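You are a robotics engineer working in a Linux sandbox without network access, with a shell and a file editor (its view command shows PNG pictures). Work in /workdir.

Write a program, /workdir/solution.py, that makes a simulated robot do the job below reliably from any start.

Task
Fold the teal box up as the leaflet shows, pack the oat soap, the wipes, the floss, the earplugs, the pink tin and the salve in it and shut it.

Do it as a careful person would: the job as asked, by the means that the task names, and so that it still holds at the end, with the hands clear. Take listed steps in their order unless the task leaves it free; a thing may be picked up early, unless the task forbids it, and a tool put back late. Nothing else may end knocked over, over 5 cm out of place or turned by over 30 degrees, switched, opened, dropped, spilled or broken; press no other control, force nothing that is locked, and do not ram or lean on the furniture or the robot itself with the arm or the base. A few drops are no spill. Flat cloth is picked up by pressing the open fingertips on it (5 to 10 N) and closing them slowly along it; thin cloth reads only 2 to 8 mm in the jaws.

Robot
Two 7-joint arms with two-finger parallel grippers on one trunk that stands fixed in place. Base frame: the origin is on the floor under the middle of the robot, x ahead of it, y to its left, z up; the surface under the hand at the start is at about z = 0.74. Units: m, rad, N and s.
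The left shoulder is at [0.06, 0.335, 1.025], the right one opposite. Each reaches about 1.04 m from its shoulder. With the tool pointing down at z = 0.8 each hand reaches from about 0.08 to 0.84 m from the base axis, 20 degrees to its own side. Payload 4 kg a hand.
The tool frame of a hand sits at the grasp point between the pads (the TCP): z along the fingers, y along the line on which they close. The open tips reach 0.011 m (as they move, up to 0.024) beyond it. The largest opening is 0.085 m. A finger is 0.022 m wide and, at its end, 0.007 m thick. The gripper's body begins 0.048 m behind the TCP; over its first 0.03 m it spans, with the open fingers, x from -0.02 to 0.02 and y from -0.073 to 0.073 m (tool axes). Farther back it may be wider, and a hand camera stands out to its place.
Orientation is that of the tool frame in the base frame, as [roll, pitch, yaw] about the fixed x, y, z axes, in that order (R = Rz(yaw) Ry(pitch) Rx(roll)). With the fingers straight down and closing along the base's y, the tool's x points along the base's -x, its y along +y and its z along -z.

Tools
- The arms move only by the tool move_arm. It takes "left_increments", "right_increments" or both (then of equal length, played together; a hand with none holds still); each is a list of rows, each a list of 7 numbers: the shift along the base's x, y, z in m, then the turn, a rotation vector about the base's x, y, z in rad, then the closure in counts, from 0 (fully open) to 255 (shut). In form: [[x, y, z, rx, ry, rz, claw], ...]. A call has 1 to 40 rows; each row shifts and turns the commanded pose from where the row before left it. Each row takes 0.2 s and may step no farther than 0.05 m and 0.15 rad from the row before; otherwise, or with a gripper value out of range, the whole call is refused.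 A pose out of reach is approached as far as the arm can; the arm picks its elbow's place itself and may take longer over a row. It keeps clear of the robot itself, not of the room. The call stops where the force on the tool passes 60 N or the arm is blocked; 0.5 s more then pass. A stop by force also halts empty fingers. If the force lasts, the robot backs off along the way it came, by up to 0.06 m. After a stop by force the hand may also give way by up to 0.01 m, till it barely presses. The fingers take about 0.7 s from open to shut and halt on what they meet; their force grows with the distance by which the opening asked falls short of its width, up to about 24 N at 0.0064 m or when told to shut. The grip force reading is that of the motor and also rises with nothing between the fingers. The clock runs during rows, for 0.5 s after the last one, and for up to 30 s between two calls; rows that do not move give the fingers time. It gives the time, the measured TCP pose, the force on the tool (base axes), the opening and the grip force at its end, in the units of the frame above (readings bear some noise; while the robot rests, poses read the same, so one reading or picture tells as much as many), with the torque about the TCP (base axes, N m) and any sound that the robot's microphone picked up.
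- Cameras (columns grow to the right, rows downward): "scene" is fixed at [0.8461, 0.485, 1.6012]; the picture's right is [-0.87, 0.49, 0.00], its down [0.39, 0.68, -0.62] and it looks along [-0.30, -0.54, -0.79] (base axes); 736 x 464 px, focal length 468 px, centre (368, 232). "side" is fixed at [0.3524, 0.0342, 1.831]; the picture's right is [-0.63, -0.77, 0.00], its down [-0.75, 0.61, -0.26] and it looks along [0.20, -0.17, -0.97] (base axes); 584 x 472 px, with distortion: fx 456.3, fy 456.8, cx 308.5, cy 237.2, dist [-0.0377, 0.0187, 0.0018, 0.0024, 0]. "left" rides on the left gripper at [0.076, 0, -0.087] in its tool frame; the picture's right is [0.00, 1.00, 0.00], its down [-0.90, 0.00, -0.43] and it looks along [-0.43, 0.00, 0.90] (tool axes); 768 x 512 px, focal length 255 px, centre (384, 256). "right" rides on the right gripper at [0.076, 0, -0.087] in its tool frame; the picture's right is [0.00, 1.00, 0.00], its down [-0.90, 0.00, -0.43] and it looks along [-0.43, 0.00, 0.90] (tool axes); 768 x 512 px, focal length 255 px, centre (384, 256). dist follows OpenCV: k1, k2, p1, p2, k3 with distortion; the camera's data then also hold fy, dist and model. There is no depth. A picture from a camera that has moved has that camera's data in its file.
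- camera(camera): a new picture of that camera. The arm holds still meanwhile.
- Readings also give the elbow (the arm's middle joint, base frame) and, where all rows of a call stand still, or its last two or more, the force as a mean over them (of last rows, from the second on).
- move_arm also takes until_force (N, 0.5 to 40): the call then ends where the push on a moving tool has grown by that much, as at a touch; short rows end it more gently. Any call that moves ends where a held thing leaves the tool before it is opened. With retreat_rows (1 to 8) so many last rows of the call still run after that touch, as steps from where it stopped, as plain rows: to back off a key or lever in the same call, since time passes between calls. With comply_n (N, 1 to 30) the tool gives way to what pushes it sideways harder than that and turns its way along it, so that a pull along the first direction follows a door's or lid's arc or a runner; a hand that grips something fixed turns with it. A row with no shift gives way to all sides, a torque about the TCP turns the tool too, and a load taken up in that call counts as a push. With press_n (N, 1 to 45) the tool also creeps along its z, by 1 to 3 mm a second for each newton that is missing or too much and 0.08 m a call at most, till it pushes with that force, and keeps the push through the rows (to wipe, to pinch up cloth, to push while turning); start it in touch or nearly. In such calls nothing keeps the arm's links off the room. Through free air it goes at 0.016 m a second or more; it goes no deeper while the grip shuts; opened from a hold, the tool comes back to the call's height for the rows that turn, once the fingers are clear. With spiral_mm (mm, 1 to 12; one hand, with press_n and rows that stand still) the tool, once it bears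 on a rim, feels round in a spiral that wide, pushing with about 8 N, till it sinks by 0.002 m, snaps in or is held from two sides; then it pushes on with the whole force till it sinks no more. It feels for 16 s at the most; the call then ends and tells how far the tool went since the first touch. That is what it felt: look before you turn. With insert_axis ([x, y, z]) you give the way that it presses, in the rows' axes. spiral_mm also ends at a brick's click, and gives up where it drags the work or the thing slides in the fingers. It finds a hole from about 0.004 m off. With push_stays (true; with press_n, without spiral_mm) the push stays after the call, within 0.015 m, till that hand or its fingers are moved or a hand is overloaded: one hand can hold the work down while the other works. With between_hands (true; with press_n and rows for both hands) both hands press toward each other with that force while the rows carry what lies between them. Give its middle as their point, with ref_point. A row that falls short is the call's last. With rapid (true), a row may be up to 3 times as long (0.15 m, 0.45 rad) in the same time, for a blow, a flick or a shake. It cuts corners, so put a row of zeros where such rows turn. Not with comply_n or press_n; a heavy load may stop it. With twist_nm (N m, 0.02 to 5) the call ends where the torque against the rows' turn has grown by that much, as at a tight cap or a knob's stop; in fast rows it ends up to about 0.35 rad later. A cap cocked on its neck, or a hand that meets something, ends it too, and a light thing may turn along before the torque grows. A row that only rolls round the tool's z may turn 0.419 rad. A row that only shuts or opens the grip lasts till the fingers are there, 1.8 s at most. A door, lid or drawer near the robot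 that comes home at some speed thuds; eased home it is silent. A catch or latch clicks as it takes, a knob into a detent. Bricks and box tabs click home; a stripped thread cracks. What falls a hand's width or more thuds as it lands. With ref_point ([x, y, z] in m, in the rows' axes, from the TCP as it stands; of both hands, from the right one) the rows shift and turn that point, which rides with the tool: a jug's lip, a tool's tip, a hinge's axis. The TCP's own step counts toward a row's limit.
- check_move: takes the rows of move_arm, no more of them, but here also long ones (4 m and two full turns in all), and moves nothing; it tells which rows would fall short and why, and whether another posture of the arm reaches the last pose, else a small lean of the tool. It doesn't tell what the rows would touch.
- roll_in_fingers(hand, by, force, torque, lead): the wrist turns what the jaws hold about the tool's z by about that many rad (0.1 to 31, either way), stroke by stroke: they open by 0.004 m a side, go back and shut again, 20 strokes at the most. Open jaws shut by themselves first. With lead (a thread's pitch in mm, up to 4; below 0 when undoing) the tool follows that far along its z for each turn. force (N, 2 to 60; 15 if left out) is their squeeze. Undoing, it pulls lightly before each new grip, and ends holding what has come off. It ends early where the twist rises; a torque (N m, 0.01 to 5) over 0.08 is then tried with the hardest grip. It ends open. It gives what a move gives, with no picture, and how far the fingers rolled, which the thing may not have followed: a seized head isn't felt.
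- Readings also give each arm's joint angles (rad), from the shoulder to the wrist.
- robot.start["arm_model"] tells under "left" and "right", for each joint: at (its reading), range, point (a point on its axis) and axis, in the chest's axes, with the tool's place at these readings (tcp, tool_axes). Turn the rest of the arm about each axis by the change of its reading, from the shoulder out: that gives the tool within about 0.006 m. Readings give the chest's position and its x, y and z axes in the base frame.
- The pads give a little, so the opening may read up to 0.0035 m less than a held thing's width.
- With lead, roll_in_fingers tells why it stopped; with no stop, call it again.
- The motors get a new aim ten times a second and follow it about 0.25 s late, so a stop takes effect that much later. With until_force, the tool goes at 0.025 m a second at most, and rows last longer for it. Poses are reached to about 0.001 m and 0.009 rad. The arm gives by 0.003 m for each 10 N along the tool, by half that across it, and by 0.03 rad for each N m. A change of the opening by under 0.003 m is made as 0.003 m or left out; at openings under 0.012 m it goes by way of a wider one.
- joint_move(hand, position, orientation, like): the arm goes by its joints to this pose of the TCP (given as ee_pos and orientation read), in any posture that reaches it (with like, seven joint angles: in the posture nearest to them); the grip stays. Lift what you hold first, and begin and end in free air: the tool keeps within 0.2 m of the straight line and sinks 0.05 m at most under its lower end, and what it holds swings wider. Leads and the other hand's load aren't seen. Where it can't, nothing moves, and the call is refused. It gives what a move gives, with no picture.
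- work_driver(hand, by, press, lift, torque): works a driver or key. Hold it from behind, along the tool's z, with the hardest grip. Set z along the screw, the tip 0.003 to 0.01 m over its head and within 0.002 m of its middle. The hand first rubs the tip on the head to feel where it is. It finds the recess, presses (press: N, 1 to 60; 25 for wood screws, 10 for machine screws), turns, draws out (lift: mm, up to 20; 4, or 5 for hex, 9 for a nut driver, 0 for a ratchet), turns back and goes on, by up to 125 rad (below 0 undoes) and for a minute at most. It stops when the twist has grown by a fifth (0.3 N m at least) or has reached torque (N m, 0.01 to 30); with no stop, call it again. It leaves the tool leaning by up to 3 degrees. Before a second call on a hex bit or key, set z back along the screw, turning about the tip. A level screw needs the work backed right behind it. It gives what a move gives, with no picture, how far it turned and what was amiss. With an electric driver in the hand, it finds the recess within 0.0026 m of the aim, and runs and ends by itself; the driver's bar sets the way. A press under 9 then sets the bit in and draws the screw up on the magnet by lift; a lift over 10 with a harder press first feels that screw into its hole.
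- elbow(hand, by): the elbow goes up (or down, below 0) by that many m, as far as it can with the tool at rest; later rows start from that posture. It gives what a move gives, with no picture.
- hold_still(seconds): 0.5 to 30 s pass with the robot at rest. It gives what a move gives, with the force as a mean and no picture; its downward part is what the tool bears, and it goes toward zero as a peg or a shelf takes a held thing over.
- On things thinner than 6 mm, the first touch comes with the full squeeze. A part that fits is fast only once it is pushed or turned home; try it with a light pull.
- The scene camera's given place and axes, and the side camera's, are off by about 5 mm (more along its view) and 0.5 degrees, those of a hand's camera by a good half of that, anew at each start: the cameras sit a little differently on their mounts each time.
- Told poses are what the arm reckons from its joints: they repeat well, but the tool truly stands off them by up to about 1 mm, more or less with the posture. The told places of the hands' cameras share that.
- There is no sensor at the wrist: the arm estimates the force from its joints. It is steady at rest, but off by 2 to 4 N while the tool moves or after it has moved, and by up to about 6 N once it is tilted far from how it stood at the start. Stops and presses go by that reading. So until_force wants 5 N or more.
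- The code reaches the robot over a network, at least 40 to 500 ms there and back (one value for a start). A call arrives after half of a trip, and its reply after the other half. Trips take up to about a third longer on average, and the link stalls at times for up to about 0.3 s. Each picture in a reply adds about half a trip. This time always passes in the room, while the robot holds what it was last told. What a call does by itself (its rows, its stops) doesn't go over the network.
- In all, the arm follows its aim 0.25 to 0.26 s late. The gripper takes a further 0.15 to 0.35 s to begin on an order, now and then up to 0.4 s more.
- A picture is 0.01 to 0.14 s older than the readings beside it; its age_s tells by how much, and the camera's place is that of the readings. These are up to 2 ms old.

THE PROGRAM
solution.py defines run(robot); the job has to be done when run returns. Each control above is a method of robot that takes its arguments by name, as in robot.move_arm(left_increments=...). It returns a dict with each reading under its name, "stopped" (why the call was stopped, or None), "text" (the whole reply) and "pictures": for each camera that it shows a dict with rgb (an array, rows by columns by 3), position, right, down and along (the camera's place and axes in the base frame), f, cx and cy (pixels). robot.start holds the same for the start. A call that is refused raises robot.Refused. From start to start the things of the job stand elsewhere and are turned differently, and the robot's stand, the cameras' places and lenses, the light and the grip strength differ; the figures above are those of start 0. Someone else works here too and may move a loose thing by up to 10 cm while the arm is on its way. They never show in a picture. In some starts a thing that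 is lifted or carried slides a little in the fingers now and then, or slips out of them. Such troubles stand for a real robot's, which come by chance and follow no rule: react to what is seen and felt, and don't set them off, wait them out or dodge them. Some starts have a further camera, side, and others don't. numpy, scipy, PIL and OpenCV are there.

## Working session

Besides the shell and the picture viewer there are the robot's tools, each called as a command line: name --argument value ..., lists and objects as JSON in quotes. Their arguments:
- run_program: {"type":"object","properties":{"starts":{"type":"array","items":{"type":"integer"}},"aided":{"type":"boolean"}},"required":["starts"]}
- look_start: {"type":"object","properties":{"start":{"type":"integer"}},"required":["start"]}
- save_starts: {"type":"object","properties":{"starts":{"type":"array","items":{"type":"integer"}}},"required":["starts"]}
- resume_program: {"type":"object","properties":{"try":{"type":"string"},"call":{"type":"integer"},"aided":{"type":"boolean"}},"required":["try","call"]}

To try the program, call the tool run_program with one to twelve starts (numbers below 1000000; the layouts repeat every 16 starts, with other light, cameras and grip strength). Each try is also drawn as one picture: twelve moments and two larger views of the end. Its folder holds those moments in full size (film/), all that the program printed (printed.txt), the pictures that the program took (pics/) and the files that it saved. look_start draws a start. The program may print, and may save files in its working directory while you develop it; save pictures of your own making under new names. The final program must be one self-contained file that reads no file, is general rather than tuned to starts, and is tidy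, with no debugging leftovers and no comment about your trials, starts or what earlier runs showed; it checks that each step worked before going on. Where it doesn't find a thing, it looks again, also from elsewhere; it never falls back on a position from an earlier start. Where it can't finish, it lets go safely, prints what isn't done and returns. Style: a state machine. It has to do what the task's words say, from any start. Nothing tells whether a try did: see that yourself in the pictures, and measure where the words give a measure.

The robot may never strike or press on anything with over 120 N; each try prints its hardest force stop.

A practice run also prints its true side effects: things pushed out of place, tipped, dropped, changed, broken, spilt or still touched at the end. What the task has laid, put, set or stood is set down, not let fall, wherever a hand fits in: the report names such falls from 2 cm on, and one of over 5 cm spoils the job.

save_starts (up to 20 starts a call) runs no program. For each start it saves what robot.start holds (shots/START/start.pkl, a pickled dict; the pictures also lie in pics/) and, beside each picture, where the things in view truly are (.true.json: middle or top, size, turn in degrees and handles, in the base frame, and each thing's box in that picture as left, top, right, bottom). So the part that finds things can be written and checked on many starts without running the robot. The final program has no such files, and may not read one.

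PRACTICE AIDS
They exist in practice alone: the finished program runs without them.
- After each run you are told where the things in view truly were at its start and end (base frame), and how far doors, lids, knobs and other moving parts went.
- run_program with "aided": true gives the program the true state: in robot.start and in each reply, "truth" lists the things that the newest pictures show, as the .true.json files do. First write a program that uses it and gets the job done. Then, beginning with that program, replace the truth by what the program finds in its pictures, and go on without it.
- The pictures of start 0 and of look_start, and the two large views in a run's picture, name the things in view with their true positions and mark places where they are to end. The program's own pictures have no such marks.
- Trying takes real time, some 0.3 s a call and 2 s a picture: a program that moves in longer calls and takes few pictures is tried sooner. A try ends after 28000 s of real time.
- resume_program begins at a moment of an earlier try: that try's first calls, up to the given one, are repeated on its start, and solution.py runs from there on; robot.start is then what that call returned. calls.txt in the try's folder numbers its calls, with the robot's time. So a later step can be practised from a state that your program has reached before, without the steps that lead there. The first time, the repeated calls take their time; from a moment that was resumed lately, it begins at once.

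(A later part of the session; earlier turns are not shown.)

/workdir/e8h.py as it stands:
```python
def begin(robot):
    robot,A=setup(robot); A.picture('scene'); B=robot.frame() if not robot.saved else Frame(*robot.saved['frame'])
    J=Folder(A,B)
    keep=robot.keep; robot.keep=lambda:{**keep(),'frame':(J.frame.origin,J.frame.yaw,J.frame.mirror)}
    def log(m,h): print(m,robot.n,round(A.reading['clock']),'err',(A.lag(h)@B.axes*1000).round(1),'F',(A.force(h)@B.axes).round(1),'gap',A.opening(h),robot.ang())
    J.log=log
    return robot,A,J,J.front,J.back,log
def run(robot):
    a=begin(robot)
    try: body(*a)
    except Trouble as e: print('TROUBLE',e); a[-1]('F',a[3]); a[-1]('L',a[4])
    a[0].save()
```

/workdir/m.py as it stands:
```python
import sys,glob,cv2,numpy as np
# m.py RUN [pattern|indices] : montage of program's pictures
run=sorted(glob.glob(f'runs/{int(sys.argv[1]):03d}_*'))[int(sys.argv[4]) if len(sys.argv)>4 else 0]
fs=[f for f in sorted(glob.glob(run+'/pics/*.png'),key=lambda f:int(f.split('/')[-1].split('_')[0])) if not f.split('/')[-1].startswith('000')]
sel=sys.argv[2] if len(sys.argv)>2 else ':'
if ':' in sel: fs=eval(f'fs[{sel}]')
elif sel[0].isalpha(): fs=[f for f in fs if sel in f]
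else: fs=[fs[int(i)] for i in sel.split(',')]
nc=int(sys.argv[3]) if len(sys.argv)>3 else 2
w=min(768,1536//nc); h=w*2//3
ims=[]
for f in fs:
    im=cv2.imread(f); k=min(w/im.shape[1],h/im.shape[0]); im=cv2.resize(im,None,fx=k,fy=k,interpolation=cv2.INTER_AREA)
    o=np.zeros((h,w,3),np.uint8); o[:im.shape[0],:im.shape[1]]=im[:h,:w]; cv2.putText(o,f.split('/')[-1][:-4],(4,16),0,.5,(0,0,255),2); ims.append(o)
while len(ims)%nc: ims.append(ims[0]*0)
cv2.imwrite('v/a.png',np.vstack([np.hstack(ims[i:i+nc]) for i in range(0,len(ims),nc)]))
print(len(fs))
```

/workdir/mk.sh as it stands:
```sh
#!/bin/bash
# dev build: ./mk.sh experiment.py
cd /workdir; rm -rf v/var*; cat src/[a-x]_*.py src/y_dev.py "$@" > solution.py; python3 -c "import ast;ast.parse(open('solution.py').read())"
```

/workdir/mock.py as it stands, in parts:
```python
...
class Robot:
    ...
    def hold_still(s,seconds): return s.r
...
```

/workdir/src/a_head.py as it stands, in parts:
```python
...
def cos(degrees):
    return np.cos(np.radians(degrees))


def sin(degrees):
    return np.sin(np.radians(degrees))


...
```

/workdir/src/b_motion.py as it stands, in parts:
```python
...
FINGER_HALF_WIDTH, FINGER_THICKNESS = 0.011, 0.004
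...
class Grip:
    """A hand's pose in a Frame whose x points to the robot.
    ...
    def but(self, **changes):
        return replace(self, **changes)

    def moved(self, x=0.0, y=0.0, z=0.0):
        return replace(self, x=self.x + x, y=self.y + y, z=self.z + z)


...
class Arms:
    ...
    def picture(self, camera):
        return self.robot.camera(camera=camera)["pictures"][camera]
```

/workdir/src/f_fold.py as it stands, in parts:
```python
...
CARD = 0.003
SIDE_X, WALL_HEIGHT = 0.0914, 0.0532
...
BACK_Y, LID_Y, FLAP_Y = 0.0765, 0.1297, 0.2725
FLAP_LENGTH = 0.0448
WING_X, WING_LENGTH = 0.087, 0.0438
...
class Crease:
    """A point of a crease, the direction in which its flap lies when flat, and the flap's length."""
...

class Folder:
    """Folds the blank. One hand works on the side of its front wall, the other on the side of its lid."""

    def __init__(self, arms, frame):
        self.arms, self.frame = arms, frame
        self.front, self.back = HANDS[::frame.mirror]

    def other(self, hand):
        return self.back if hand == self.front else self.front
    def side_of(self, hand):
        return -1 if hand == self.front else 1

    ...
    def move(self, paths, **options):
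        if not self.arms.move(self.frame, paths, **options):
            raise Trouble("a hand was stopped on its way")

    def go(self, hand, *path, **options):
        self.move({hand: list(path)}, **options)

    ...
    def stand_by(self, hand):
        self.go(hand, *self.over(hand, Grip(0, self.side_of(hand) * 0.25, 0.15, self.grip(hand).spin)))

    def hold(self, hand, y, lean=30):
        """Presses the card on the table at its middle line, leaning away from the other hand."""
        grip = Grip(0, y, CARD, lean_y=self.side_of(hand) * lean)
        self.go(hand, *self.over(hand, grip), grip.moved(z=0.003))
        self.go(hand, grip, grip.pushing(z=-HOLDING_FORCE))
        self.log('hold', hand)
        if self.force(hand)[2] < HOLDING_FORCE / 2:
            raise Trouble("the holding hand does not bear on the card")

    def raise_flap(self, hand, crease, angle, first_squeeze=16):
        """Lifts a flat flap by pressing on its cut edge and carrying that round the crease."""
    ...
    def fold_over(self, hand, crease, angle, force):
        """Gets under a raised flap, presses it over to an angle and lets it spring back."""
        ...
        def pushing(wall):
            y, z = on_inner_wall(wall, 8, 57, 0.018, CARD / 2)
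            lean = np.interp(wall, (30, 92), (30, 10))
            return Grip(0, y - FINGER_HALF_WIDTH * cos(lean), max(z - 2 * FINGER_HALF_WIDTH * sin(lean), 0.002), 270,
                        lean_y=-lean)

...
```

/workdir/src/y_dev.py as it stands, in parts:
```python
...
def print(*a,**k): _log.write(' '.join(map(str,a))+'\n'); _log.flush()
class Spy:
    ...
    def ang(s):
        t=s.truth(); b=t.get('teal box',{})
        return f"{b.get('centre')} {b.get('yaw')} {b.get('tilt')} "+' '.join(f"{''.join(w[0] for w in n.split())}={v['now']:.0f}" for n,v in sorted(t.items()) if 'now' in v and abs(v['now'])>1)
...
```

```bash
cd /workdir
python3 - <<'E'
s=open('src/f_fold.py').read()
s=s.replace('''    def hold(self, hand, y, lean=30):
        """Presses the card on the table at its middle line, leaning away from the other hand."""
        grip = Grip(0, y, CARD, lean_y=self.side_of(hand) * lean)''','''    def hold(self, hand, y, z=CARD, spin=180, lean=30):
        """Presses the card on the table at its middle line, leaning away from the other hand."""
        grip = Grip(0, y, z, spin, lean_y=self.side_of(hand) * lean)''')
s=s.replace('''class Folder:''','''def on_lid(wall, lid, along, off):
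    """y and z of a point off the lid's outer face, given the angles of the two creases that carry it."""
    lengths = np.array([WALL_HEIGHT, along, off])
    angles = np.cumsum([wall, lid, -90])
    return BACK_Y + lengths @ cos(angles), CARD / 2 + lengths @ sin(angles)


def on_flap(wall, lid, flap, along, off):
    """y and z of a point off the lid flap's outer face, given the angles of the three creases that carry it."""
    lengths = np.array([WALL_HEIGHT, FLAP_Y - LID_Y, along, off])
    angles = np.cumsum([wall, lid, flap, -90])
    return BACK_Y + lengths @ cos(angles), CARD / 2 + lengths @ sin(angles)


def corner_at(y, z, lean):
    """The shut fingers, leaning along y, with the upper corner of their tips at this place."""
    return Grip(0, y + np.sign(lean) * FINGER_HALF_WIDTH * cos(lean),
                max(z - 2 * FINGER_HALF_WIDTH * abs(sin(lean)), 0.002), 270, lean_y=lean)


class Folder:''')
open('src/f_fold.py','w').write(s)
E
cat > e17.py <<'E'
def body(robot,A,J,F,L,log):
    log('start',F)
    J.stand_by(L); J.go(L,Grip(0,.36,.12))
    J.hold(F,.18); A.picture('scene')
    for sx in (1,-1):
        c=Crease(sx*WING_X,.235,sx,0,WING_LENGTH)
        J.raise_flap(L,c,65); J.fold_over(L,c,176,6); log('wing',L)
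    J.raise_flap(L,Crease(0,FLAP_Y,0,1,FLAP_LENGTH),100); log('flap',L)
    J.go(L,Grip(0,.36,.08,270)); A.picture('scene')
    J.hold(F,.01,spin=270,lean=20); A.picture('scene')
    def p(w): return corner_at(*on_flap(w,min(w/2,11),56,.018,CARD/2),np.interp(w,(20,70),(30,15)))
    o=p(0).moved(y=.03)
    J.go(L,o.moved(z=.03),o)
    for ws in ((0,3,6,10,15),(20,26,33,40),(48,56,64,72,80,86)):
        J.go(L,*[p(w) for w in ws]); log(f'back {ws[-1]}',L)
    A.picture('scene')
    J.go(L,*[p(w) for w in (75,60,45,35)],p(35).moved(y=.04)); log('done',L); A.picture('scene'); A.picture(F)
E
./mk.sh e8h.py e17.py; python3 mock.py; tail -3 runs/033_start13/calls.txt
```

```text
mock ok [0. 0. 0.] gap 0.0 [0.581, 0.1, 0.741] -177 0 
back 86 33 68 err [0. 0. 0.] F [0. 0. 0.] gap 0.0 [0.581, 0.1, 0.741] -177 0 
done 35 70 err [0. 0. 0.] F [0. 0. 0.] gap 0.0 [0.581, 0.1, 0.741] -177 0 

79 191.0 s move_arm
80 191.4 s camera
81 192.0 s camera
```

resume_program --try "runs/033_start13" --call 81 --aided true

```text
start 13: the program ran to its end; ended at 276 s after 37 calls; force stops 0; side effects: order box is still touched; picture: runs/034_start13/film.png
truly, at the start (base frame, m): teal box middle [0.581, 0.1, 0.741], turned -177.0 degrees; oat soap middle [0.484, 0.487, 0.75], turned 178.0 degrees; teal box inside top [0.581, 0.098, 0.743], turned -177.0 degrees; wipes middle [0.79, 0.367, 0.749], turned -132.0 degrees; floss middle [0.663, 0.41, 0.748], turned 49.0 degrees; earplugs middle [0.589, -0.312, 0.75], turned 154.0 degrees; pink tin middle [0.458, -0.235, 0.749], turned -106.0 degrees; salve middle [0.703, -0.246, 0.749], turned -96.0 degrees; teal box right lid wing middle [0.486, -0.111, 0.741], turned to 0.0 degrees (shut 90.0, open 0.0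); teal box lid middle [0.593, -0.101, 0.741], turned to 0.0 degrees (shut 90.0, open 0.0); teal box lid flap middle [0.599, -0.195, 0.741], turned to 0.0 degrees (shut 90.0, open 0.0); teal box right back ear middle [0.469, -0.01, 0.741], turned to 0.0 degrees (shut 90.0, open 0.0); teal box back wall middle [0.587, -0.003, 0.741], turned to -0.0 degrees (shut 90.0, open 0.0); teal box left lid wing middle [0.7, -0.098, 0.741], turned to 0.0 degrees (shut 90.0, open 0.0); teal box inner wall middle [0.571, 0.262, 0.741], turned to -0.0 degrees (shut 90.0, open 0.0); teal box wall top middle [0.573, 0.233, 0.741], turned to -0.0 degrees (shut 90.0, open 0.0)
truly, at the end (base frame, m): teal box middle [0.579, 0.1, 0.741], turned -177.0 degrees; oat soap middle [0.484, 0.487, 0.75], turned 178.0 degrees; teal box inside top [0.579, 0.098, 0.743], turned -177.0 degrees; wipes middle [0.79, 0.367, 0.749], turned -132.0 degrees; floss middle [0.663, 0.41, 0.748], turned 49.0 degrees; earplugs middle [0.589, -0.312, 0.75], turned 154.0 degrees; pink tin middle [0.458, -0.235, 0.749], turned -106.0 degrees; salve middle [0.703, -0.246, 0.749], turned -96.0 degrees; teal box lid flap middle [0.593, -0.146, 0.865], turned to 51.4 degrees (shut 90.0, open 0.0); teal box inner wall middle [0.575, 0.17, 0.768], turned to 87.3 degrees (shut 90.0, open 0.0); teal box front wall middle [0.575, 0.177, 0.768], turned to 89.5 degrees (shut 90.0, open 0.0); teal box wall top middle [0.575, 0.173, 0.794], turned to 91.9 degrees (shut 90.0, open 0.0); teal box right side middle [0.488, 0.095, 0.768], turned to 91.2 degrees (shut 90.0, open 0.0); teal box right back ear middle [0.522, 0.024, 0.767], turned to 90.9 degrees (shut 90.0, open 0.0); teal box left side middle [0.67, 0.105,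 0.768], turned to 91.2 degrees (shut 90.0, open 0.0); teal box left back ear middle [0.645, 0.031, 0.767], turned to 91.9 degrees (shut 90.0, open 0.0)
truly, parts that move: teal box right lid wing turns from 90 (shut) to 0 (open) degrees: 0 at the start, 0 to 172 on the way, 90.2 at the end; teal box lid turns from 90 (shut) to 0 (open) degrees: 0 at the start, 0 to 0.1 on the way, 0.1 at the end; teal box lid flap turns from 90 (shut) to 0 (open) degrees: 0 at the start, 0 to 102.1 on the way, 51.4 at the end; teal box right back ear turns from 90 (shut) to 0 (open) degrees: 0 at the start, 0 to 90.9 on the way, 90.9 at the end; teal box back wall turns from 90 (shut) to 0 (open) degrees: -0 at the start, -0.2 to 82.1 on the way, 82.1 at the end; teal box left lid wing turns from 90 (shut) to 0 (open) degrees: 0 at the start, 0 to 172 on the way, 90.3 at the end; teal box inner wall turns from 90 (shut) to 0 (open) degrees: -0 at the start, -0 to 120.1 on the way, 87.3 at the end; teal box wall top turns from 90 (shut) to 0 (open) degrees: -0 at the start, -0 to 93.3 on the way, 91.9 at the end
```

```bash
cd /workdir && ./ll; python3 m.py 34 -6: 3
```

```text
== runs/034_start13
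resumed /workdir/runs/033_start13/states.pkl 76 0.012300000000000052
start 77 192 err [2.4 -0.1 -0.8] F [1. -2.6 -0.8] gap 0.0304 [0.579, 0.1, 0.742] -176.0 0 fw=90 iw=87 lbe=92 ls=91 rbe=91 rfe=90 rs=91 wt=92
hold 81 205 err [3.4 -0.1 -2. ] F [4.4 0.6 33.7] gap 0.0 [0.579, 0.1, 0.742] -176.0 0 lbe=92 rbe=91 rs=91
arc40 84 212 err [1.4 0.4 -0.9] F [15.7 -0.3 4.8] gap 0.0 [0.579, 0.1, 0.742] -176.0 0 lbe=92 rbe=91 rlw=36 rs=91
arc 85 213 err [2.5 0.1 0.2] F [10.4 -1.3 11. ] gap 0.0 [0.579, 0.1, 0.742] -176.0 0 lbe=92 rbe=91 rlw=62 rs=91
over 88 221 err [0.7 0.7 1.4] F [4.4 0.6 9.5] gap 0.0 [0.579, 0.1, 0.742] -176.0 0 lbe=92 rbe=91 rlw=172 rs=91
wing 89 223 err [-0.4 0.5 -0.2] F [0.8 0.6 -0.9] gap 0.0 [0.579, 0.1, 0.742] -176.0 0 lbe=92 rbe=91 rlw=90 rs=91
arc40 91 230 err [-1.9 3.2 -2.5] F [-15.6 2. 6.4] gap 0.0 [0.579, 0.1, 0.742] -177.0 0 lbe=92 llw=34 rbe=91 rlw=90 rs=91
arc 92 232 err [5. 2. -10.5] F [-2.9 -0.3 0.9] gap 0.0 [0.579, 0.1, 0.742] -177.0 0 lbe=92 llw=72 rbe=91 rlw=90 rs=91
over 95 239 err [-2. 1.9 1.5] F [-3.4 1.2 7.6] gap 0.0 [0.579, 0.1, 0.742] -177.0 0 lbe=92 llw=172 rbe=91 rlw=90 rs=91
wing 96 242 err [-1.1 1.6 0.4] F [1. 0.2 -0.2] gap 0.0 [0.579, 0.1, 0.742] -177.0 0 lbe=92 llw=90 rbe=91 rlw=90 rs=91
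arc40 98 250 err [-0.9 2. -1.6] F [-0.2 15.7 6.1] gap 0.0 [0.579, 0.1, 0.742] -177.0 0 lbe=92 llw=90 lf=37 rbe=91 rlw=90 rs=91
arc 99 252 err [2.1 2. -8.5] F [-0.7 3.9 0.9] gap 0.0 [0.579, 0.1, 0.742] -177.0 0 lbe=92 llw=90 lf=102 rbe=91 rlw=90 rs=91
flap 100 254 err [-1. 0.5 -0.6] F [1.1 0. -0.4] gap 0.0 [0.579, 0.1, 0.742] -177.0 0 lbe=92 llw=90 lf=51 rbe=91 rlw=90 rs=91
hold 104 263 err [3.5 0.1 -1. ] F [2.6 -0.1 35.5] gap 0.0 [0.579, 0.1, 0.741] -177.0 0 fw=90 iw=87 lbe=92 ls=91 rbe=91 rfe=90 rs=91 wt=92
back 15 107 268 err [-0.5 1. -1.4] F [0.3 3. -0.7] gap 0.0 [0.579, 0.1, 0.741] -177.0 0 fw=90 iw=87 lbe=92 ls=91 lf=58 rbe=91 rs=91 wt=92
back 40 108 269 err [-0.9 1.2 -0.8] F [0.4 1.8 -0.2] gap 0.0 [0.579, 0.1, 0.741] -177.0 0 fw=90 iw=87 lbe=92 ls=91 lf=63 rbe=91 rs=91 wt=92
back 86 109 272 err [-0.3 0.8 -0.6] F [2.3 1.5 0.9] gap 0.0 [0.579, 0.1, 0.741] -177.0 0 bw=82 fw=90 iw=87 ls=91 lf=69 rbe=91 rs=91 wt=92
done 111 275 err [-0.7 0.8 -0.6] F [1.5 -0.5 -0.6] gap 0.0 [0.579, 0.1, 0.741] -177.0 0 fw=90 iw=87 lbe=92 ls=91 lf=51 rbe=91 rs=91 wt=92
6
```

View /workdir/v/a.png

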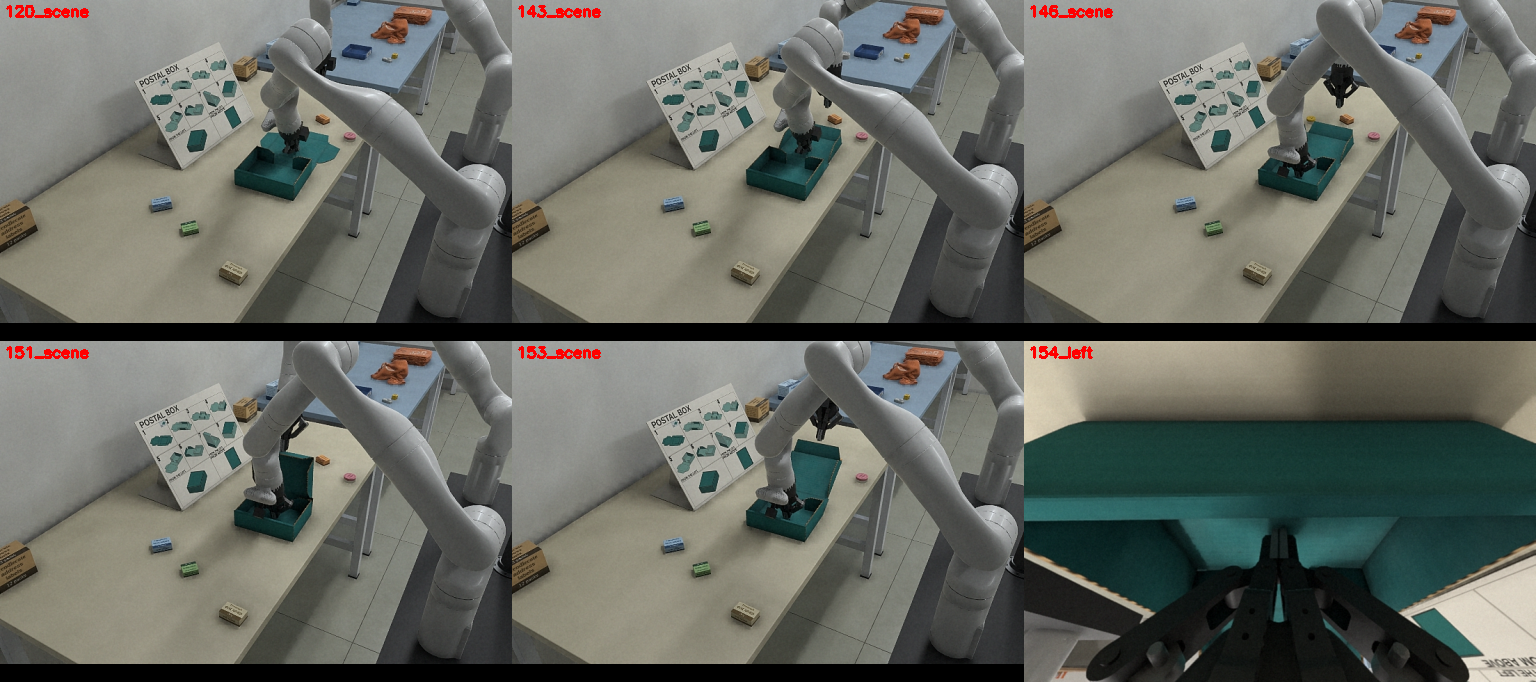

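```bash
cd /workdir
cat > e18.py <<'E'
def body(robot,A,J,F,L,log):
    def lg(m,h): A.picture('scene'); log(m,h)
    J.hold(F,-.0733,z=.0562,lean=40); lg('rim',F)
    def p(w,l): return corner_at(*on_lid(w,l,np.interp(w,(40,80),(.135,.11)),CARD/2),np.interp(w,(40,90),(35,25)))
    o=p(38,5).moved(y=.04)
    J.go(L,o.moved(z=.03),o)
    J.go(L,*[p(*a) for a in ((38,5),(48,8),(58,11),(68,13),(78,15),(88,17))]); lg('up',L)
    J.go(L,*[p(90,l) for l in (24,31,38,45,50)]); lg('lid50',L)
    def q(l,f,lean=-20,r=.022): return corner_at(*on_flap(90,l,f,r,CARD/2),lean)
    def low(l,f,lean=-20,r=.022):
        y,z=on_flap(90,l,f,r,CARD/2); return Grip(0,y-FINGER_HALF_WIDTH*cos(lean)*-1*-1,z,270,lean_y=lean)
    h=J.grip(F).pushing(); a=q(50,52)
    J.go(F,h,h.moved(y=-.02,z=.015),Grip(0,-.15,.10,225,lean_y=-20),Grip(0,-.14,.17,270,lean_y=-5))
    def t(l,f,lean):
        y,z=on_flap(90,l,f,.022,CARD/2)
        return Grip(0,y-FINGER_HALF_WIDTH*cos(lean),z-(0 if lean>=0 else 2*FINGER_HALF_WIDTH*sin(-lean)),270,lean_y=lean)
    J.go(F,t(50,52,-5).moved(z=.02),t(50,52,-5)); lg('F touch',F)
    J.go(F,t(54,58,-8),t(56,64,-10),step=.01); lg('F takes',F)
    stop=Grip(0,BACK_Y+CARD/2+FINGER_HALF_WIDTH,.035,270)
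    h=J.grip(L)
    J.go(L,h.moved(y=.01,z=.02),h.but(y=.11,z=.13),stop.moved(y=.025,z=.03),stop.moved(y=.025),stop); lg('stop',L)
    def push(l,f,n,tan):
        a=90+l+f
        return t(l,f,-15).pushing(0,-n*sin(a)+tan*cos(a),n*cos(a)+tan*sin(a))
    J.move({F:[push(59,76,5,0),push(62,88,7,0),push(65,98,9,1),push(68,106,10,3)],L:[stop.pushing(y=-k) for k in (3,6,9,11)]},step=.01); lg('bent',F); log('L',L); A.picture(F)
    J.move({F:[push(72,106,10,3),push(76,102,9,2)]},step=.005); lg('in',F)
    J.move({F:[t(76,85,-15)],L:[stop]},step=.005); lg('let',F)
    J.go(F,t(76,85,-15).moved(y=-.02),Grip(0,-.1,.12,270),Grip(0,-.05,.11,270)); lg('off',F)
    g=Grip(0,-.05,.056,270)
    J.go(F,g.moved(z=.01),step=.008); lg('down',F)
    J.go(F,g,g.pushing(z=-12),step=.004); lg('shut',F)
    J.move({F:[g,g.but(z=.12),g.but(y=-.2,z=.15)],L:[stop.moved(y=.02),stop.moved(y=.03,z=.1),stop.moved(y=.1,z=.1)]}); lg('free',F)
    robot.hold_still(seconds=5); lg('later',F); A.picture(F); A.picture(L)
E
./mk.sh e8h.py e18.py; python3 mock.py; tail -2 runs/034_start13/calls.txt
```

```text
mock ok  0.  0. 12.] gap 0.0 [0.581, 0.1, 0.741] -177 0 
free 32 42 err [0. 0. 0.] F [0. 0. 0.] gap 0.0 [0.581, 0.1, 0.741] -177 0 
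later 34 42 err [0. 0. 0.] F [0. 0. 0.] gap 0.0 [0.581, 0.1, 0.741] -177 0 

117 275.0 s camera
118 275.6 s camera
```

resume_program --try "runs/034_start13" --call 118 --aided true

```text
start 13: the program ran to its end; ended at 290 s after 8 calls; force stops 1, the hardest at 62 N; side effects: order box roll is still touched; order box lid is still touched; picture: runs/035_start13/film.png
truly, at the start (base frame, m): teal box middle [0.581, 0.1, 0.741], turned -177.0 degrees; oat soap middle [0.484, 0.487, 0.75], turned 178.0 degrees; teal box inside top [0.581, 0.098, 0.743], turned -177.0 degrees; wipes middle [0.79, 0.367, 0.749], turned -132.0 degrees; floss middle [0.663, 0.41, 0.748], turned 49.0 degrees; earplugs middle [0.589, -0.312, 0.75], turned 154.0 degrees; pink tin middle [0.458, -0.235, 0.749], turned -106.0 degrees; salve middle [0.703, -0.246, 0.749], turned -96.0 degrees; teal box right lid wing middle [0.486, -0.111, 0.741], turned to 0.0 degrees (shut 90.0, open 0.0); teal box lid middle [0.593, -0.101, 0.741], turned to 0.0 degrees (shut 90.0, open 0.0); teal box lid flap middle [0.599, -0.195, 0.741], turned to 0.0 degrees (shut 90.0, open 0.0); teal box right back ear middle [0.469, -0.01, 0.741], turned to 0.0 degrees (shut 90.0, open 0.0); teal box back wall middle [0.587, -0.003, 0.741], turned to -0.0 degrees (shut 90.0, open 0.0); teal box left lid wing middle [0.7, -0.098, 0.741], turned to 0.0 degrees (shut 90.0, open 0.0); teal box inner wall middle [0.571, 0.262, 0.741], turned to -0.0 degrees (shut 90.0, open 0.0); teal box wall top middle [0.573, 0.233, 0.741], turned to -0.0 degrees (shut 90.0, open 0.0)
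truly, at the end (base frame, m): teal box middle [0.59, 0.123, 0.741], turned -169.0 degrees; oat soap middle [0.484, 0.487, 0.75], turned 178.0 degrees; teal box inside top [0.59, 0.122, 0.743], turned -169.0 degrees; wipes middle [0.79, 0.367, 0.749], turned -132.0 degrees; floss middle [0.663, 0.41, 0.748], turned 49.0 degrees; earplugs middle [0.589, -0.312, 0.75], turned 154.0 degrees; pink tin middle [0.458, -0.235, 0.749], turned -106.0 degrees; salve middle [0.703, -0.246, 0.749], turned -96.0 degrees; teal box wall top middle [0.576, 0.195, 0.794], turned to 92.1 degrees (shut 90.0, open 0.0); teal box lid flap middle [0.597, 0.091, 0.915], turned to 51.5 degrees (shut 90.0, open 0.0); teal box front wall middle [0.575, 0.198, 0.768], turned to 90.2 degrees (shut 90.0, open 0.0); teal box inner wall middle [0.577, 0.191, 0.768], turned to 87.2 degrees (shut 90.0, open 0.0); teal box lid middle [0.607, 0.041, 0.845], turned to 68.1 degrees (shut 90.0, open 0.0); teal box right lid wing middle [0.517, 0.044, 0.84], turned to 90.3 degrees (shut 90.0, open 0.0); teal box left lid wing middle [0.688, 0.078, 0.84], turned to 90.3 degrees (shut 90.0, open 0.0); teal box left side middle [0.679, 0.141, 0.768], turned to 91.1 degrees (shut 90.0, open 0.0)
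truly, parts that move: teal box right lid wing turns from 90 (shut) to 0 (open) degrees: 0 at the start, 0 to 172 on the way, 90.3 at the end; teal box lid turns from 90 (shut) to 0 (open) degrees: 0 at the start, 0 to 78.3 on the way, 68.1 at the end; teal box lid flap turns from 90 (shut) to 0 (open) degrees: 0 at the start, 0 to 102.1 on the way, 51.5 at the end; teal box right back ear turns from 90 (shut) to 0 (open) degrees: 0 at the start, 0 to 90.9 on the way, 90.9 at the end; teal box back wall turns from 90 (shut) to 0 (open) degrees: -0 at the start, -0.2 to 82.1 on the way, 82.1 at the end; teal box left lid wing turns from 90 (shut) to 0 (open) degrees: 0 at the start, 0 to 172 on the way, 90.3 at the end; teal box inner wall turns from 90 (shut) to 0 (open) degrees: -0 at the start, -0 to 87.4 on the way, 87.2 at the end; teal box wall top turns from 90 (shut) to 0 (open) degrees: -0 at the start, -0 to 92.1 on the way, 92.1 at the end
```

```bash
cd /workdir && ./ll; python3 - <<'E'
import cv2,glob,numpy as np
fs=sorted(glob.glob('runs/035_start13/pics/*scene.png'))[-14:]
ims=[cv2.resize(cv2.imread(f)[150:310,300:500],None,fx=1.5,fy=1.5,interpolation=cv2.INTER_CUBIC) for f in fs]
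while len(ims)%5: ims.append(ims[0]*0)
cv2.imwrite('v/a.png',np.vstack([np.hstack(ims[i:i+5]) for i in range(0,len(ims),5)]))
E
```

```text
== runs/035_start13
resumed /workdir/runs/034_start13/states.pkl 111 0.011000000000000168
hold 114 284 err [3. -1. -2.3] F [2. 1.3 31.2] gap 0.0 [0.579, 0.1, 0.744] -177.0 2 fw=90 iw=87 ls=91 lf=51 rfe=90 rs=91 wt=92
rim 115 284 err [3. -1. -2.3] F [2. 1.3 31.2] gap 0.0 [0.579, 0.1, 0.744] -177.0 2 fw=90 iw=87 ls=91 lf=51 rfe=90 rs=91 wt=92
up 118 288 err [-1.2 5.9 6.4] F [5.8 11.4 10.9] gap 0.0 [0.579, 0.103, 0.743] -176.0 1 fw=90 iw=87 llw=90 l=78 lf=52 rfe=90 rlw=90 wt=92
 >> 119 move_arm stops so far: 1, the hardest at 62 N
 >> 119 move_arm stopped in row 5 (right hand): the force on the tool passed its limit at 62 N (the readings are from after the stop); the commanded pose is now the measured one
 STOP stopped in row 5 (right hand): the force on the tool passed its limit at 62 N (the readings are from after the stop); the commanded pose is now the measured one
TROUBLE a hand was stopped on its way
F 119 290 err [0. 0. 0.] F [8. -1. 4.3] gap 0.0 [0.59, 0.123, 0.741] -169.0 0 fw=90 iw=87 llw=90 l=69 lf=52 rfe=90 rlw=90 wt=92
L 119 290 err [0. 0. 0.] F [0.7 1.2 0.1] gap 0.0 [0.59, 0.123, 0.741] -169.0 0 fw=90 iw=87 llw=90 l=69 lf=52 rfe=90 rlw=90 wt=92
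```

View /workdir/v/a.png

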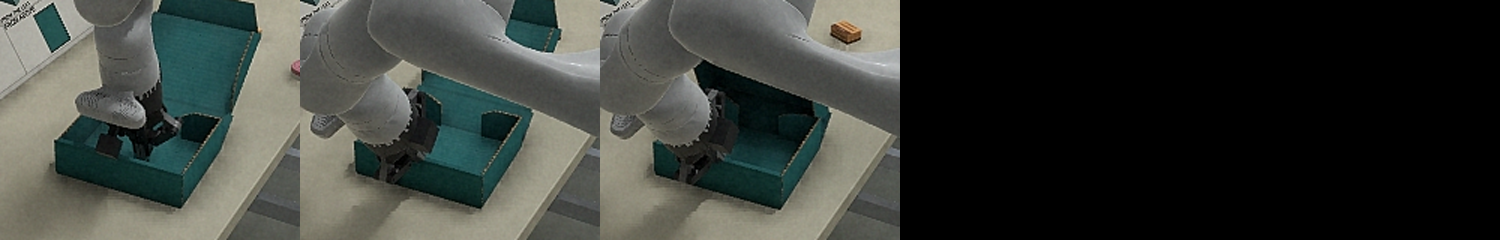

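```bash
cd /workdir && python3 - <<'E'
s=open('e18.py').read()
s=s.replace("    J.hold(F,-.0733,z=.0562,lean=40); lg('rim',F)\n","    if robot.n<114: J.hold(F,-.0733,z=.0562,lean=40); lg('rim',F)\n")
s=s.replace("np.interp(w,(40,80),(.135,.11)),CARD/2),np.interp(w,(40,90),(35,25)))","np.interp(w+l,(45,105,140),(.108,.118,.120)),CARD/2),np.interp(w+l,(45,105),(55,25)))")
s=s.replace("def lg(m,h): A.picture('scene'); log(m,h)","def lg(m,h): A.picture('scene'); log(m,h); A.picture(L); print('      ',robot.ang())")
s=s.replace("o=p(38,5).moved(y=.04)\n    J.go(L,o.moved(z=.03),o)","o=p(38,5).moved(y=.02,z=-.02)\n    J.go(L,o.moved(y=.06,z=.04),o.moved(y=.04),o)")
open('e18.py','w').write(s)
E
./mk.sh e8h.py e18.py; python3 mock.py; tail -8 runs/035_start13/calls.txt
cat > sc.py <<'E'
import cv2,glob,numpy as np,sys
# sc.py RUN n cam x0 x1 y0 y1 ncols : crops of the last n pictures
a=sys.argv; run=sorted(glob.glob(f'runs/{int(a[1]):03d}_*'))[0]; n=int(a[2]); cam=a[3]; x0,x1,y0,y1,nc=map(int,a[4:9])
fs=sorted(glob.glob(f'{run}/pics/*{cam}.png'),key=lambda f:int(f.split('/')[-1].split('_')[0]))[-n:]
k=1500/nc/(x1-x0)
ims=[cv2.resize(cv2.imread(f)[y0:y1,x0:x1],None,fx=k,fy=k,interpolation=cv2.INTER_CUBIC if k>1 else cv2.INTER_AREA) for f in fs]
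while len(ims)%nc: ims.append(ims[0]*0)
cv2.imwrite('v/a.png',np.vstack([np.hstack(ims[i:i+nc]) for i in range(0,len(ims),nc)]))
E
```

```text
mock ok  0.] F [0. 0. 0.] gap 0.0 [0.581, 0.1, 0.741] -177 0 
       [0.581, 0.1, 0.741] -177 0 
later 47 43 err [0. 0. 0.] F [0. 0. 0.] gap 0.0 [0.581, 0.1, 0.741] -177 0 
       [0.581, 0.1, 0.741] -177 0 

119 276.1 s camera
120 282.0 s move_arm
121 283.7 s move_arm
122 284.1 s camera
123 285.8 s move_arm
124 287.9 s move_arm
125 288.2 s camera
126 290.3 s move_arm
```

resume_program --try "runs/035_start13" --call 122 --aided true

```text
start 13: the program ran to its end; ended at 342 s after 45 calls; force stops 0; side effects: none; picture: runs/036_start13/film.png
truly, at the start (base frame, m): teal box middle [0.581, 0.1, 0.741], turned -177.0 degrees; oat soap middle [0.484, 0.487, 0.75], turned 178.0 degrees; teal box inside top [0.581, 0.098, 0.743], turned -177.0 degrees; wipes middle [0.79, 0.367, 0.749], turned -132.0 degrees; floss middle [0.663, 0.41, 0.748], turned 49.0 degrees; earplugs middle [0.589, -0.312, 0.75], turned 154.0 degrees; pink tin middle [0.458, -0.235, 0.749], turned -106.0 degrees; salve middle [0.703, -0.246, 0.749], turned -96.0 degrees; teal box right lid wing middle [0.486, -0.111, 0.741], turned to 0.0 degrees (shut 90.0, open 0.0); teal box lid middle [0.593, -0.101, 0.741], turned to 0.0 degrees (shut 90.0, open 0.0); teal box lid flap middle [0.599, -0.195, 0.741], turned to 0.0 degrees (shut 90.0, open 0.0); teal box right back ear middle [0.469, -0.01, 0.741], turned to 0.0 degrees (shut 90.0, open 0.0); teal box back wall middle [0.587, -0.003, 0.741], turned to -0.0 degrees (shut 90.0, open 0.0); teal box left lid wing middle [0.7, -0.098, 0.741], turned to 0.0 degrees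 (shut 90.0, open 0.0); teal box inner wall middle [0.571, 0.262, 0.741], turned to -0.0 degrees (shut 90.0, open 0.0); teal box wall top middle [0.573, 0.233, 0.741], turned to -0.0 degrees (shut 90.0, open 0.0)
truly, at the end (base frame, m): teal box middle [0.573, 0.172, 0.741], turned -177.0 degrees; oat soap middle [0.484, 0.487, 0.75], turned 178.0 degrees; teal box inside top [0.573, 0.17, 0.743], turned -177.0 degrees; wipes middle [0.79, 0.367, 0.749], turned -132.0 degrees; floss middle [0.663, 0.41, 0.748], turned 49.0 degrees; earplugs middle [0.589, -0.312, 0.75], turned 154.0 degrees; pink tin middle [0.458, -0.235, 0.749], turned -106.0 degrees; salve middle [0.703, -0.246, 0.749], turned -96.0 degrees; teal box wall top middle [0.569, 0.245, 0.794], turned to 91.8 degrees (shut 90.0, open 0.0); teal box lid flap middle [0.58, 0.048, 0.932], turned to 69.2 degrees (shut 90.0, open 0.0); teal box lid middle [0.58, 0.044, 0.85], turned to 31.6 degrees (shut 90.0, open 0.0); teal box front wall middle [0.569, 0.248, 0.768], turned to 89.5 degrees (shut 90.0, open 0.0); teal box inner wall middle [0.569, 0.241, 0.768], turned to 87.5 degrees (shut 90.0, open 0.0); teal box left lid wing middle [0.666, 0.067, 0.857], turned to 90.2 degrees (shut 90.0, open 0.0); teal box right lid wing middle [0.492, 0.058, 0.857], turned to 90.2 degrees (shut 90.0, open 0.0); teal box left side middle [0.664, 0.176, 0.768], turned to 91.1 degrees (shut 90.0, open 0.0)
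truly, parts that move: teal box right lid wing turns from 90 (shut) to 0 (open) degrees: 0 at the start, 0 to 90.2 on the way, 90.2 at the end; teal box lid turns from 90 (shut) to 0 (open) degrees: 0 at the start, 0 to 60.5 on the way, 31.6 at the end; teal box lid flap turns from 90 (shut) to 0 (open) degrees: 0 at the start, 0 to 122.7 on the way, 69.2 at the end; teal box right back ear turns from 90 (shut) to 0 (open) degrees: 0 at the start, 0 to 90.9 on the way, 90.8 at the end; teal box back wall turns from 90 (shut) to 0 (open) degrees: -0 at the start, -0 to 90.5 on the way, 38.6 at the end; teal box left lid wing turns from 90 (shut) to 0 (open) degrees: 0 at the start, 0 to 90.3 on the way, 90.2 at the end; teal box inner wall turns from 90 (shut) to 0 (open) degrees: -0 at the start, -0 to 87.5 on the way, 87.5 at the end; teal box wall top turns from 90 (shut) to 0 (open) degrees: -0 at the start, -0 to 91.9 on the way, 91.8 at the end
```

```bash
cd /workdir && ./ll; python3 sc.py 36 15 scene 300 500 150 310 5
```

```text
== runs/036_start13
resumed /workdir/runs/035_start13/states.pkl 114 0.005200000000000375
up 118 291 err [-1. 2.2 -0.8] F [-0. 1.3 0.2] gap 0.0 [0.579, 0.1, 0.746] -177.0 3 fw=90 iw=87 llw=90 l=9 lf=51 rlw=90 rs=91 wt=92
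 [0.579, 0.1, 0.746] -177.0 3 fw=90 iw=87 llw=90 l=9 lf=51 rlw=90 rs=91 wt=92
lid50 121 294 err [-1.1 1.7 -0.7] F [-0.6 2.5 1.9] gap 0.0 [0.579, 0.101, 0.746] -177.0 3 bw=90 fw=90 iw=87 llw=90 l=48 lf=49 rlw=90 wt=92
 [0.579, 0.101, 0.746] -177.0 3 bw=90 fw=90 iw=87 llw=90 l=48 lf=49 rlw=90 wt=92
F touch 125 302 err [2.8 -0.4 0.2] F [1.4 -0.8 0.7] gap 0.0 [0.578, 0.105, 0.741] -177.0 0 bw=90 fw=90 iw=87 llw=90 l=50 lf=51 rlw=90 wt=92
 [0.578, 0.105, 0.741] -177.0 0 bw=90 fw=90 iw=87 llw=90 l=50 lf=51 rlw=90 wt=92
F takes 128 305 err [2.7 0.4 -0.2] F [2.2 0.3 -0.2] gap 0.0 [0.579, 0.098, 0.741] -177.0 0 bw=90 fw=90 iw=87 llw=90 l=57 lf=54 rlw=90 wt=92
 [0.579, 0.098, 0.741] -177.0 0 bw=90 fw=90 iw=87 llw=90 l=57 lf=54 rlw=90 wt=92
stop 131 309 err [-0.7 2.5 -3.1] F [-0. -0.1 -2.1] gap 0.0 [0.579, 0.098, 0.741] -177.0 0 bw=90 fw=90 iw=87 lbe=92 l=56 lf=58 rbe=91 wt=92
 [0.579, 0.098, 0.741] -177.0 0 bw=90 fw=90 iw=87 lbe=92 l=56 lf=58 rbe=91 wt=92
bent 134 313 err [4.7 5.3 -2.1] F [1.3 -3. 2.3] gap 0.0 [0.577, 0.106, 0.742] -177.0 0 bw=90 fw=90 iw=87 lbe=92 l=60 lf=122 rbe=91 wt=92
 [0.577, 0.106, 0.742] -177.0 0 bw=90 fw=90 iw=87 lbe=92 l=60 lf=122 rbe=91 wt=92
L 135 313 err [0.7 -6.4 -1.8] F [0.8 2.9 -1.4] gap 0.0 [0.577, 0.106, 0.742] -177.0 0 bw=90 fw=90 iw=87 lbe=92 l=60 lf=122 rbe=91 wt=92
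in 138 317 err [4.1 6.1 -0.7] F [2.5 1.1 0.1] gap 0.0 [0.573, 0.171, 0.741] -177.0 0 bw=58 fw=90 iw=87 lbe=92 l=36 rbe=91 rs=91 wt=92
 [0.573, 0.171, 0.741] -177.0 0 bw=58 fw=90 iw=87 lbe=92 l=36 rbe=91 rs=91 wt=92
let 141 320 err [2.3 0.1 0.1] F [2.4 1.8 -1.7] gap 0.0 [0.573, 0.172, 0.741] -177.0 0 bw=55 fw=90 iw=87 lbe=92 ls=91 l=35 rs=91 wt=92
 [0.573, 0.172, 0.741] -177.0 0 bw=55 fw=90 iw=87 lbe=92 ls=91 l=35 rs=91 wt=92
off 144 323 err [2.7 0.9 0.1] F [1.3 -0.8 0.4] gap 0.0 [0.573, 0.172, 0.741] -177.0 0 bw=55 lbe=92 llw=90 l=35 lf=67 rbe=91 rlw=90 wt=92
 [0.573, 0.172, 0.741] -177.0 0 bw=55 lbe=92 llw=90 l=35 lf=67 rbe=91 rlw=90 wt=92
down 147 326 err [2.4 0.2 1. ] F [1.6 0.2 2.3] gap 0.0 [0.573, 0.172, 0.741] -177.0 0 bw=48 lbe=92 llw=90 ls=91 l=44 lf=108 rbe=91 wt=92
 [0.573, 0.172, 0.741] -177.0 0 bw=48 lbe=92 llw=90 ls=91 l=44 lf=108 rbe=91 wt=92
shut 150 329 err [5. -0.5 -6.6] F [2.1 1.2 1.9] gap 0.0 [0.573, 0.172, 0.741] -177.0 0 bw=39 iw=88 lbe=92 ls=91 l=57 rbe=91 rs=91 wt=92
 [0.573, 0.172, 0.741] -177.0 0 bw=39 iw=88 lbe=92 ls=91 l=57 rbe=91 rs=91 wt=92
free 153 333 err [3.2 0.7 0.7] F [3.2 0.2 -0.8] gap 0.0 [0.573, 0.172, 0.741] -177.0 0 fw=90 iw=88 llw=90 ls=91 l=32 lf=69 rlw=90 wt=92
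 [0.573, 0.172, 0.741] -177.0 0 fw=90 iw=88 llw=90 ls=91 l=32 lf=69 rlw=90 wt=92
later 156 333 err [3.2 0.7 0.7] F [3.2 0.2 -0.8] gap 0.0 [0.573, 0.172, 0.741] -177.0 0 fw=90 iw=88 llw=90 ls=91 l=32 lf=69 rlw=90 wt=92
 [0.573, 0.172, 0.741] -177.0 0 fw=90 iw=88 llw=90 ls=91 l=32 lf=69 rlw=90 wt=92
```

View /workdir/v/a.png

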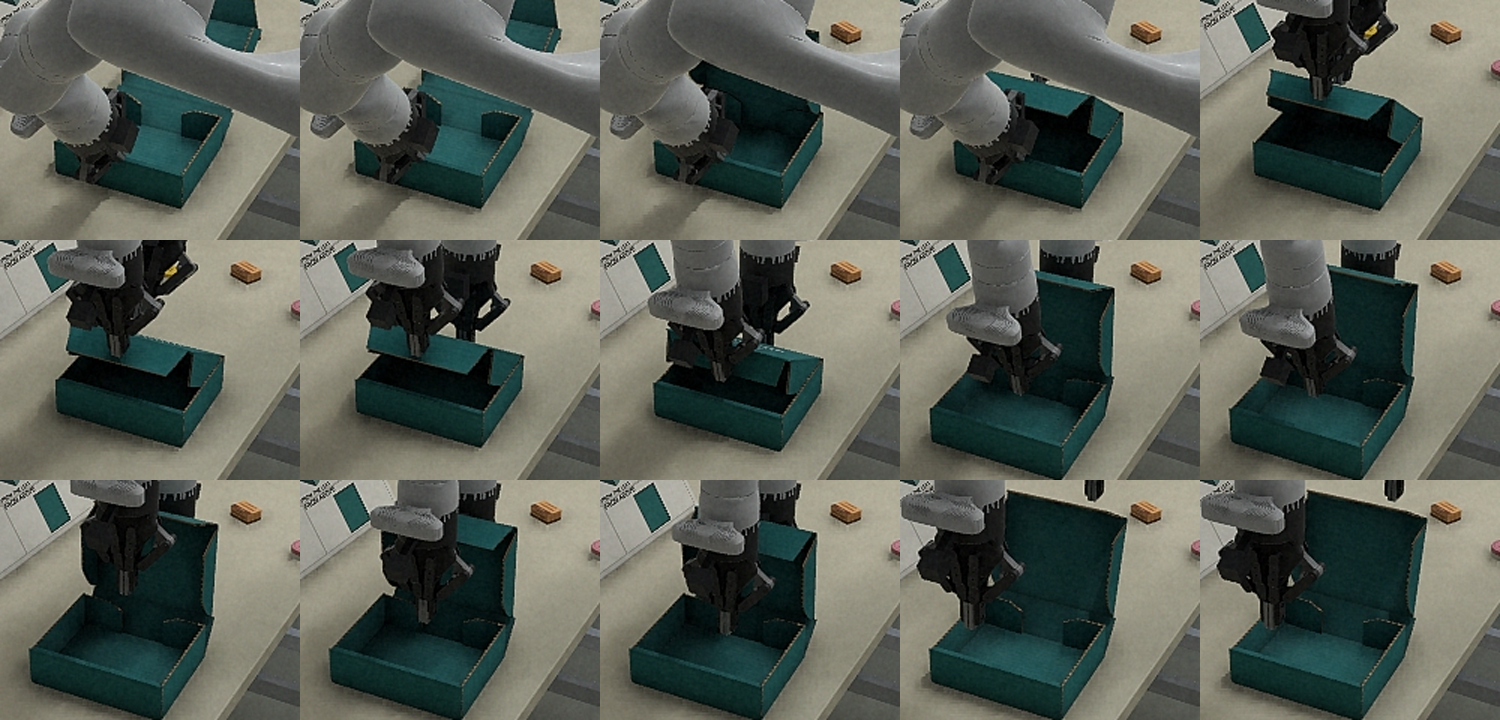

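```bash
cd /workdir
cat > e18.py <<'E'
def body(robot,A,J,F,L,log):
    def lg(m,h): A.picture('scene'); log(m,h)
    if robot.n<114: J.hold(F,-.0733,z=.0562,lean=40); lg('rim',F)
    def p(w,l): return corner_at(*on_lid(w,l,np.interp(w+l,(45,105,140),(.066,.074,.076)),CARD/2),np.interp(w+l,(45,105),(58,38)))
    o=p(38,5).moved(y=.02,z=-.01)
    J.go(L,o.moved(y=.11,z=.05),o.moved(y=.08),o)
    J.go(L,*[p(*a) for a in ((38,5),(48,8),(58,11),(68,13),(78,15),(88,17))]); lg('up',L)
    J.go(L,*[p(90,l) for l in (24,31,38,45,50)]); lg('lid50',L)
    def astride(l,f,r=.024):
        a=np.array(on_lid(90,l,FLAP_Y-LID_Y-r,CARD/2)); b=np.array(on_flap(90,l,f,r,CARD/2))
        gap=np.linalg.norm(a-b); lean=np.degrees(np.arctan2(*(a-b)[::-1])); y,z=(a+b)/2
        return Grip(0,y,z-(gap/2+FINGER_THICKNESS)*abs(sin(lean)),lean_y=-lean,gap=gap)
    h=J.grip(F).pushing(); a=astride(50,51)
    J.go(F,h,h.moved(y=-.02,z=.015),Grip(0,-.15,.10,lean_y=-20),Grip(0,-.13,.17,gap=a.gap),a.moved(z=.025),a); lg('F touch',F)
    J.go(F,astride(54,53),astride(57,56),step=.01); lg('F takes',F)
    stop=Grip(0,BACK_Y+CARD/2+FINGER_HALF_WIDTH,.035,270)
    h=J.grip(L)
    J.go(L,h.moved(y=.01,z=.015),h.but(y=.11,z=.11),stop.moved(y=.025,z=.02),stop.moved(y=.025),stop); lg('stop',L)
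    J.move({F:[astride(*a) for a in ((58,66),(59,76),(60,86),(61,96),(62,105),(64,112))],L:[stop.pushing(y=-k) for k in (1,2,3,4)]},step=.01); lg('bent',F); log('L',L)
    J.go(F,astride(69,112),astride(74,110),astride(79,102),step=.005); lg('in',F); A.picture(F)
    def top(l,lean,gap=.03):
        y,z=on_lid(90,l,FLAP_Y-LID_Y-.024,CARD/2)
        return Grip(0,y-gap/2*cos(lean),z-gap/2*sin(lean)-(gap/2+FINGER_THICKNESS)*abs(sin(lean)),lean_y=-lean,gap=gap)
    J.move({F:[top(79,20),top(80,5),top(82,-12)],L:[stop]},step=.005); lg('let',F)
    J.go(F,top(90,-12),top(90,-12).pushing(z=-8),step=.004); lg('shut',F)
    g=top(90,-12)
    J.move({F:[g,g.but(z=.12),g.but(y=-.2,z=.15)],L:[stop.moved(y=.02),stop.moved(y=.03,z=.1),stop.moved(y=.1,z=.1)]}); lg('free',F)
    robot.hold_still(seconds=5); lg('later',F); A.picture(F); A.picture(L)
E
./mk.sh e8h.py e18.py; python3 mock.py
```

```text
mock ok 0. 0. 8.] gap 0.03 [0.581, 0.1, 0.741] -177 0 
free 27 39 err [0. 0. 0.] F [0. 0. 0.] gap 0.03 [0.581, 0.1, 0.741] -177 0 
later 29 39 err [0. 0. 0.] F [0. 0. 0.] gap 0.03 [0.581, 0.1, 0.741] -177 0 
```

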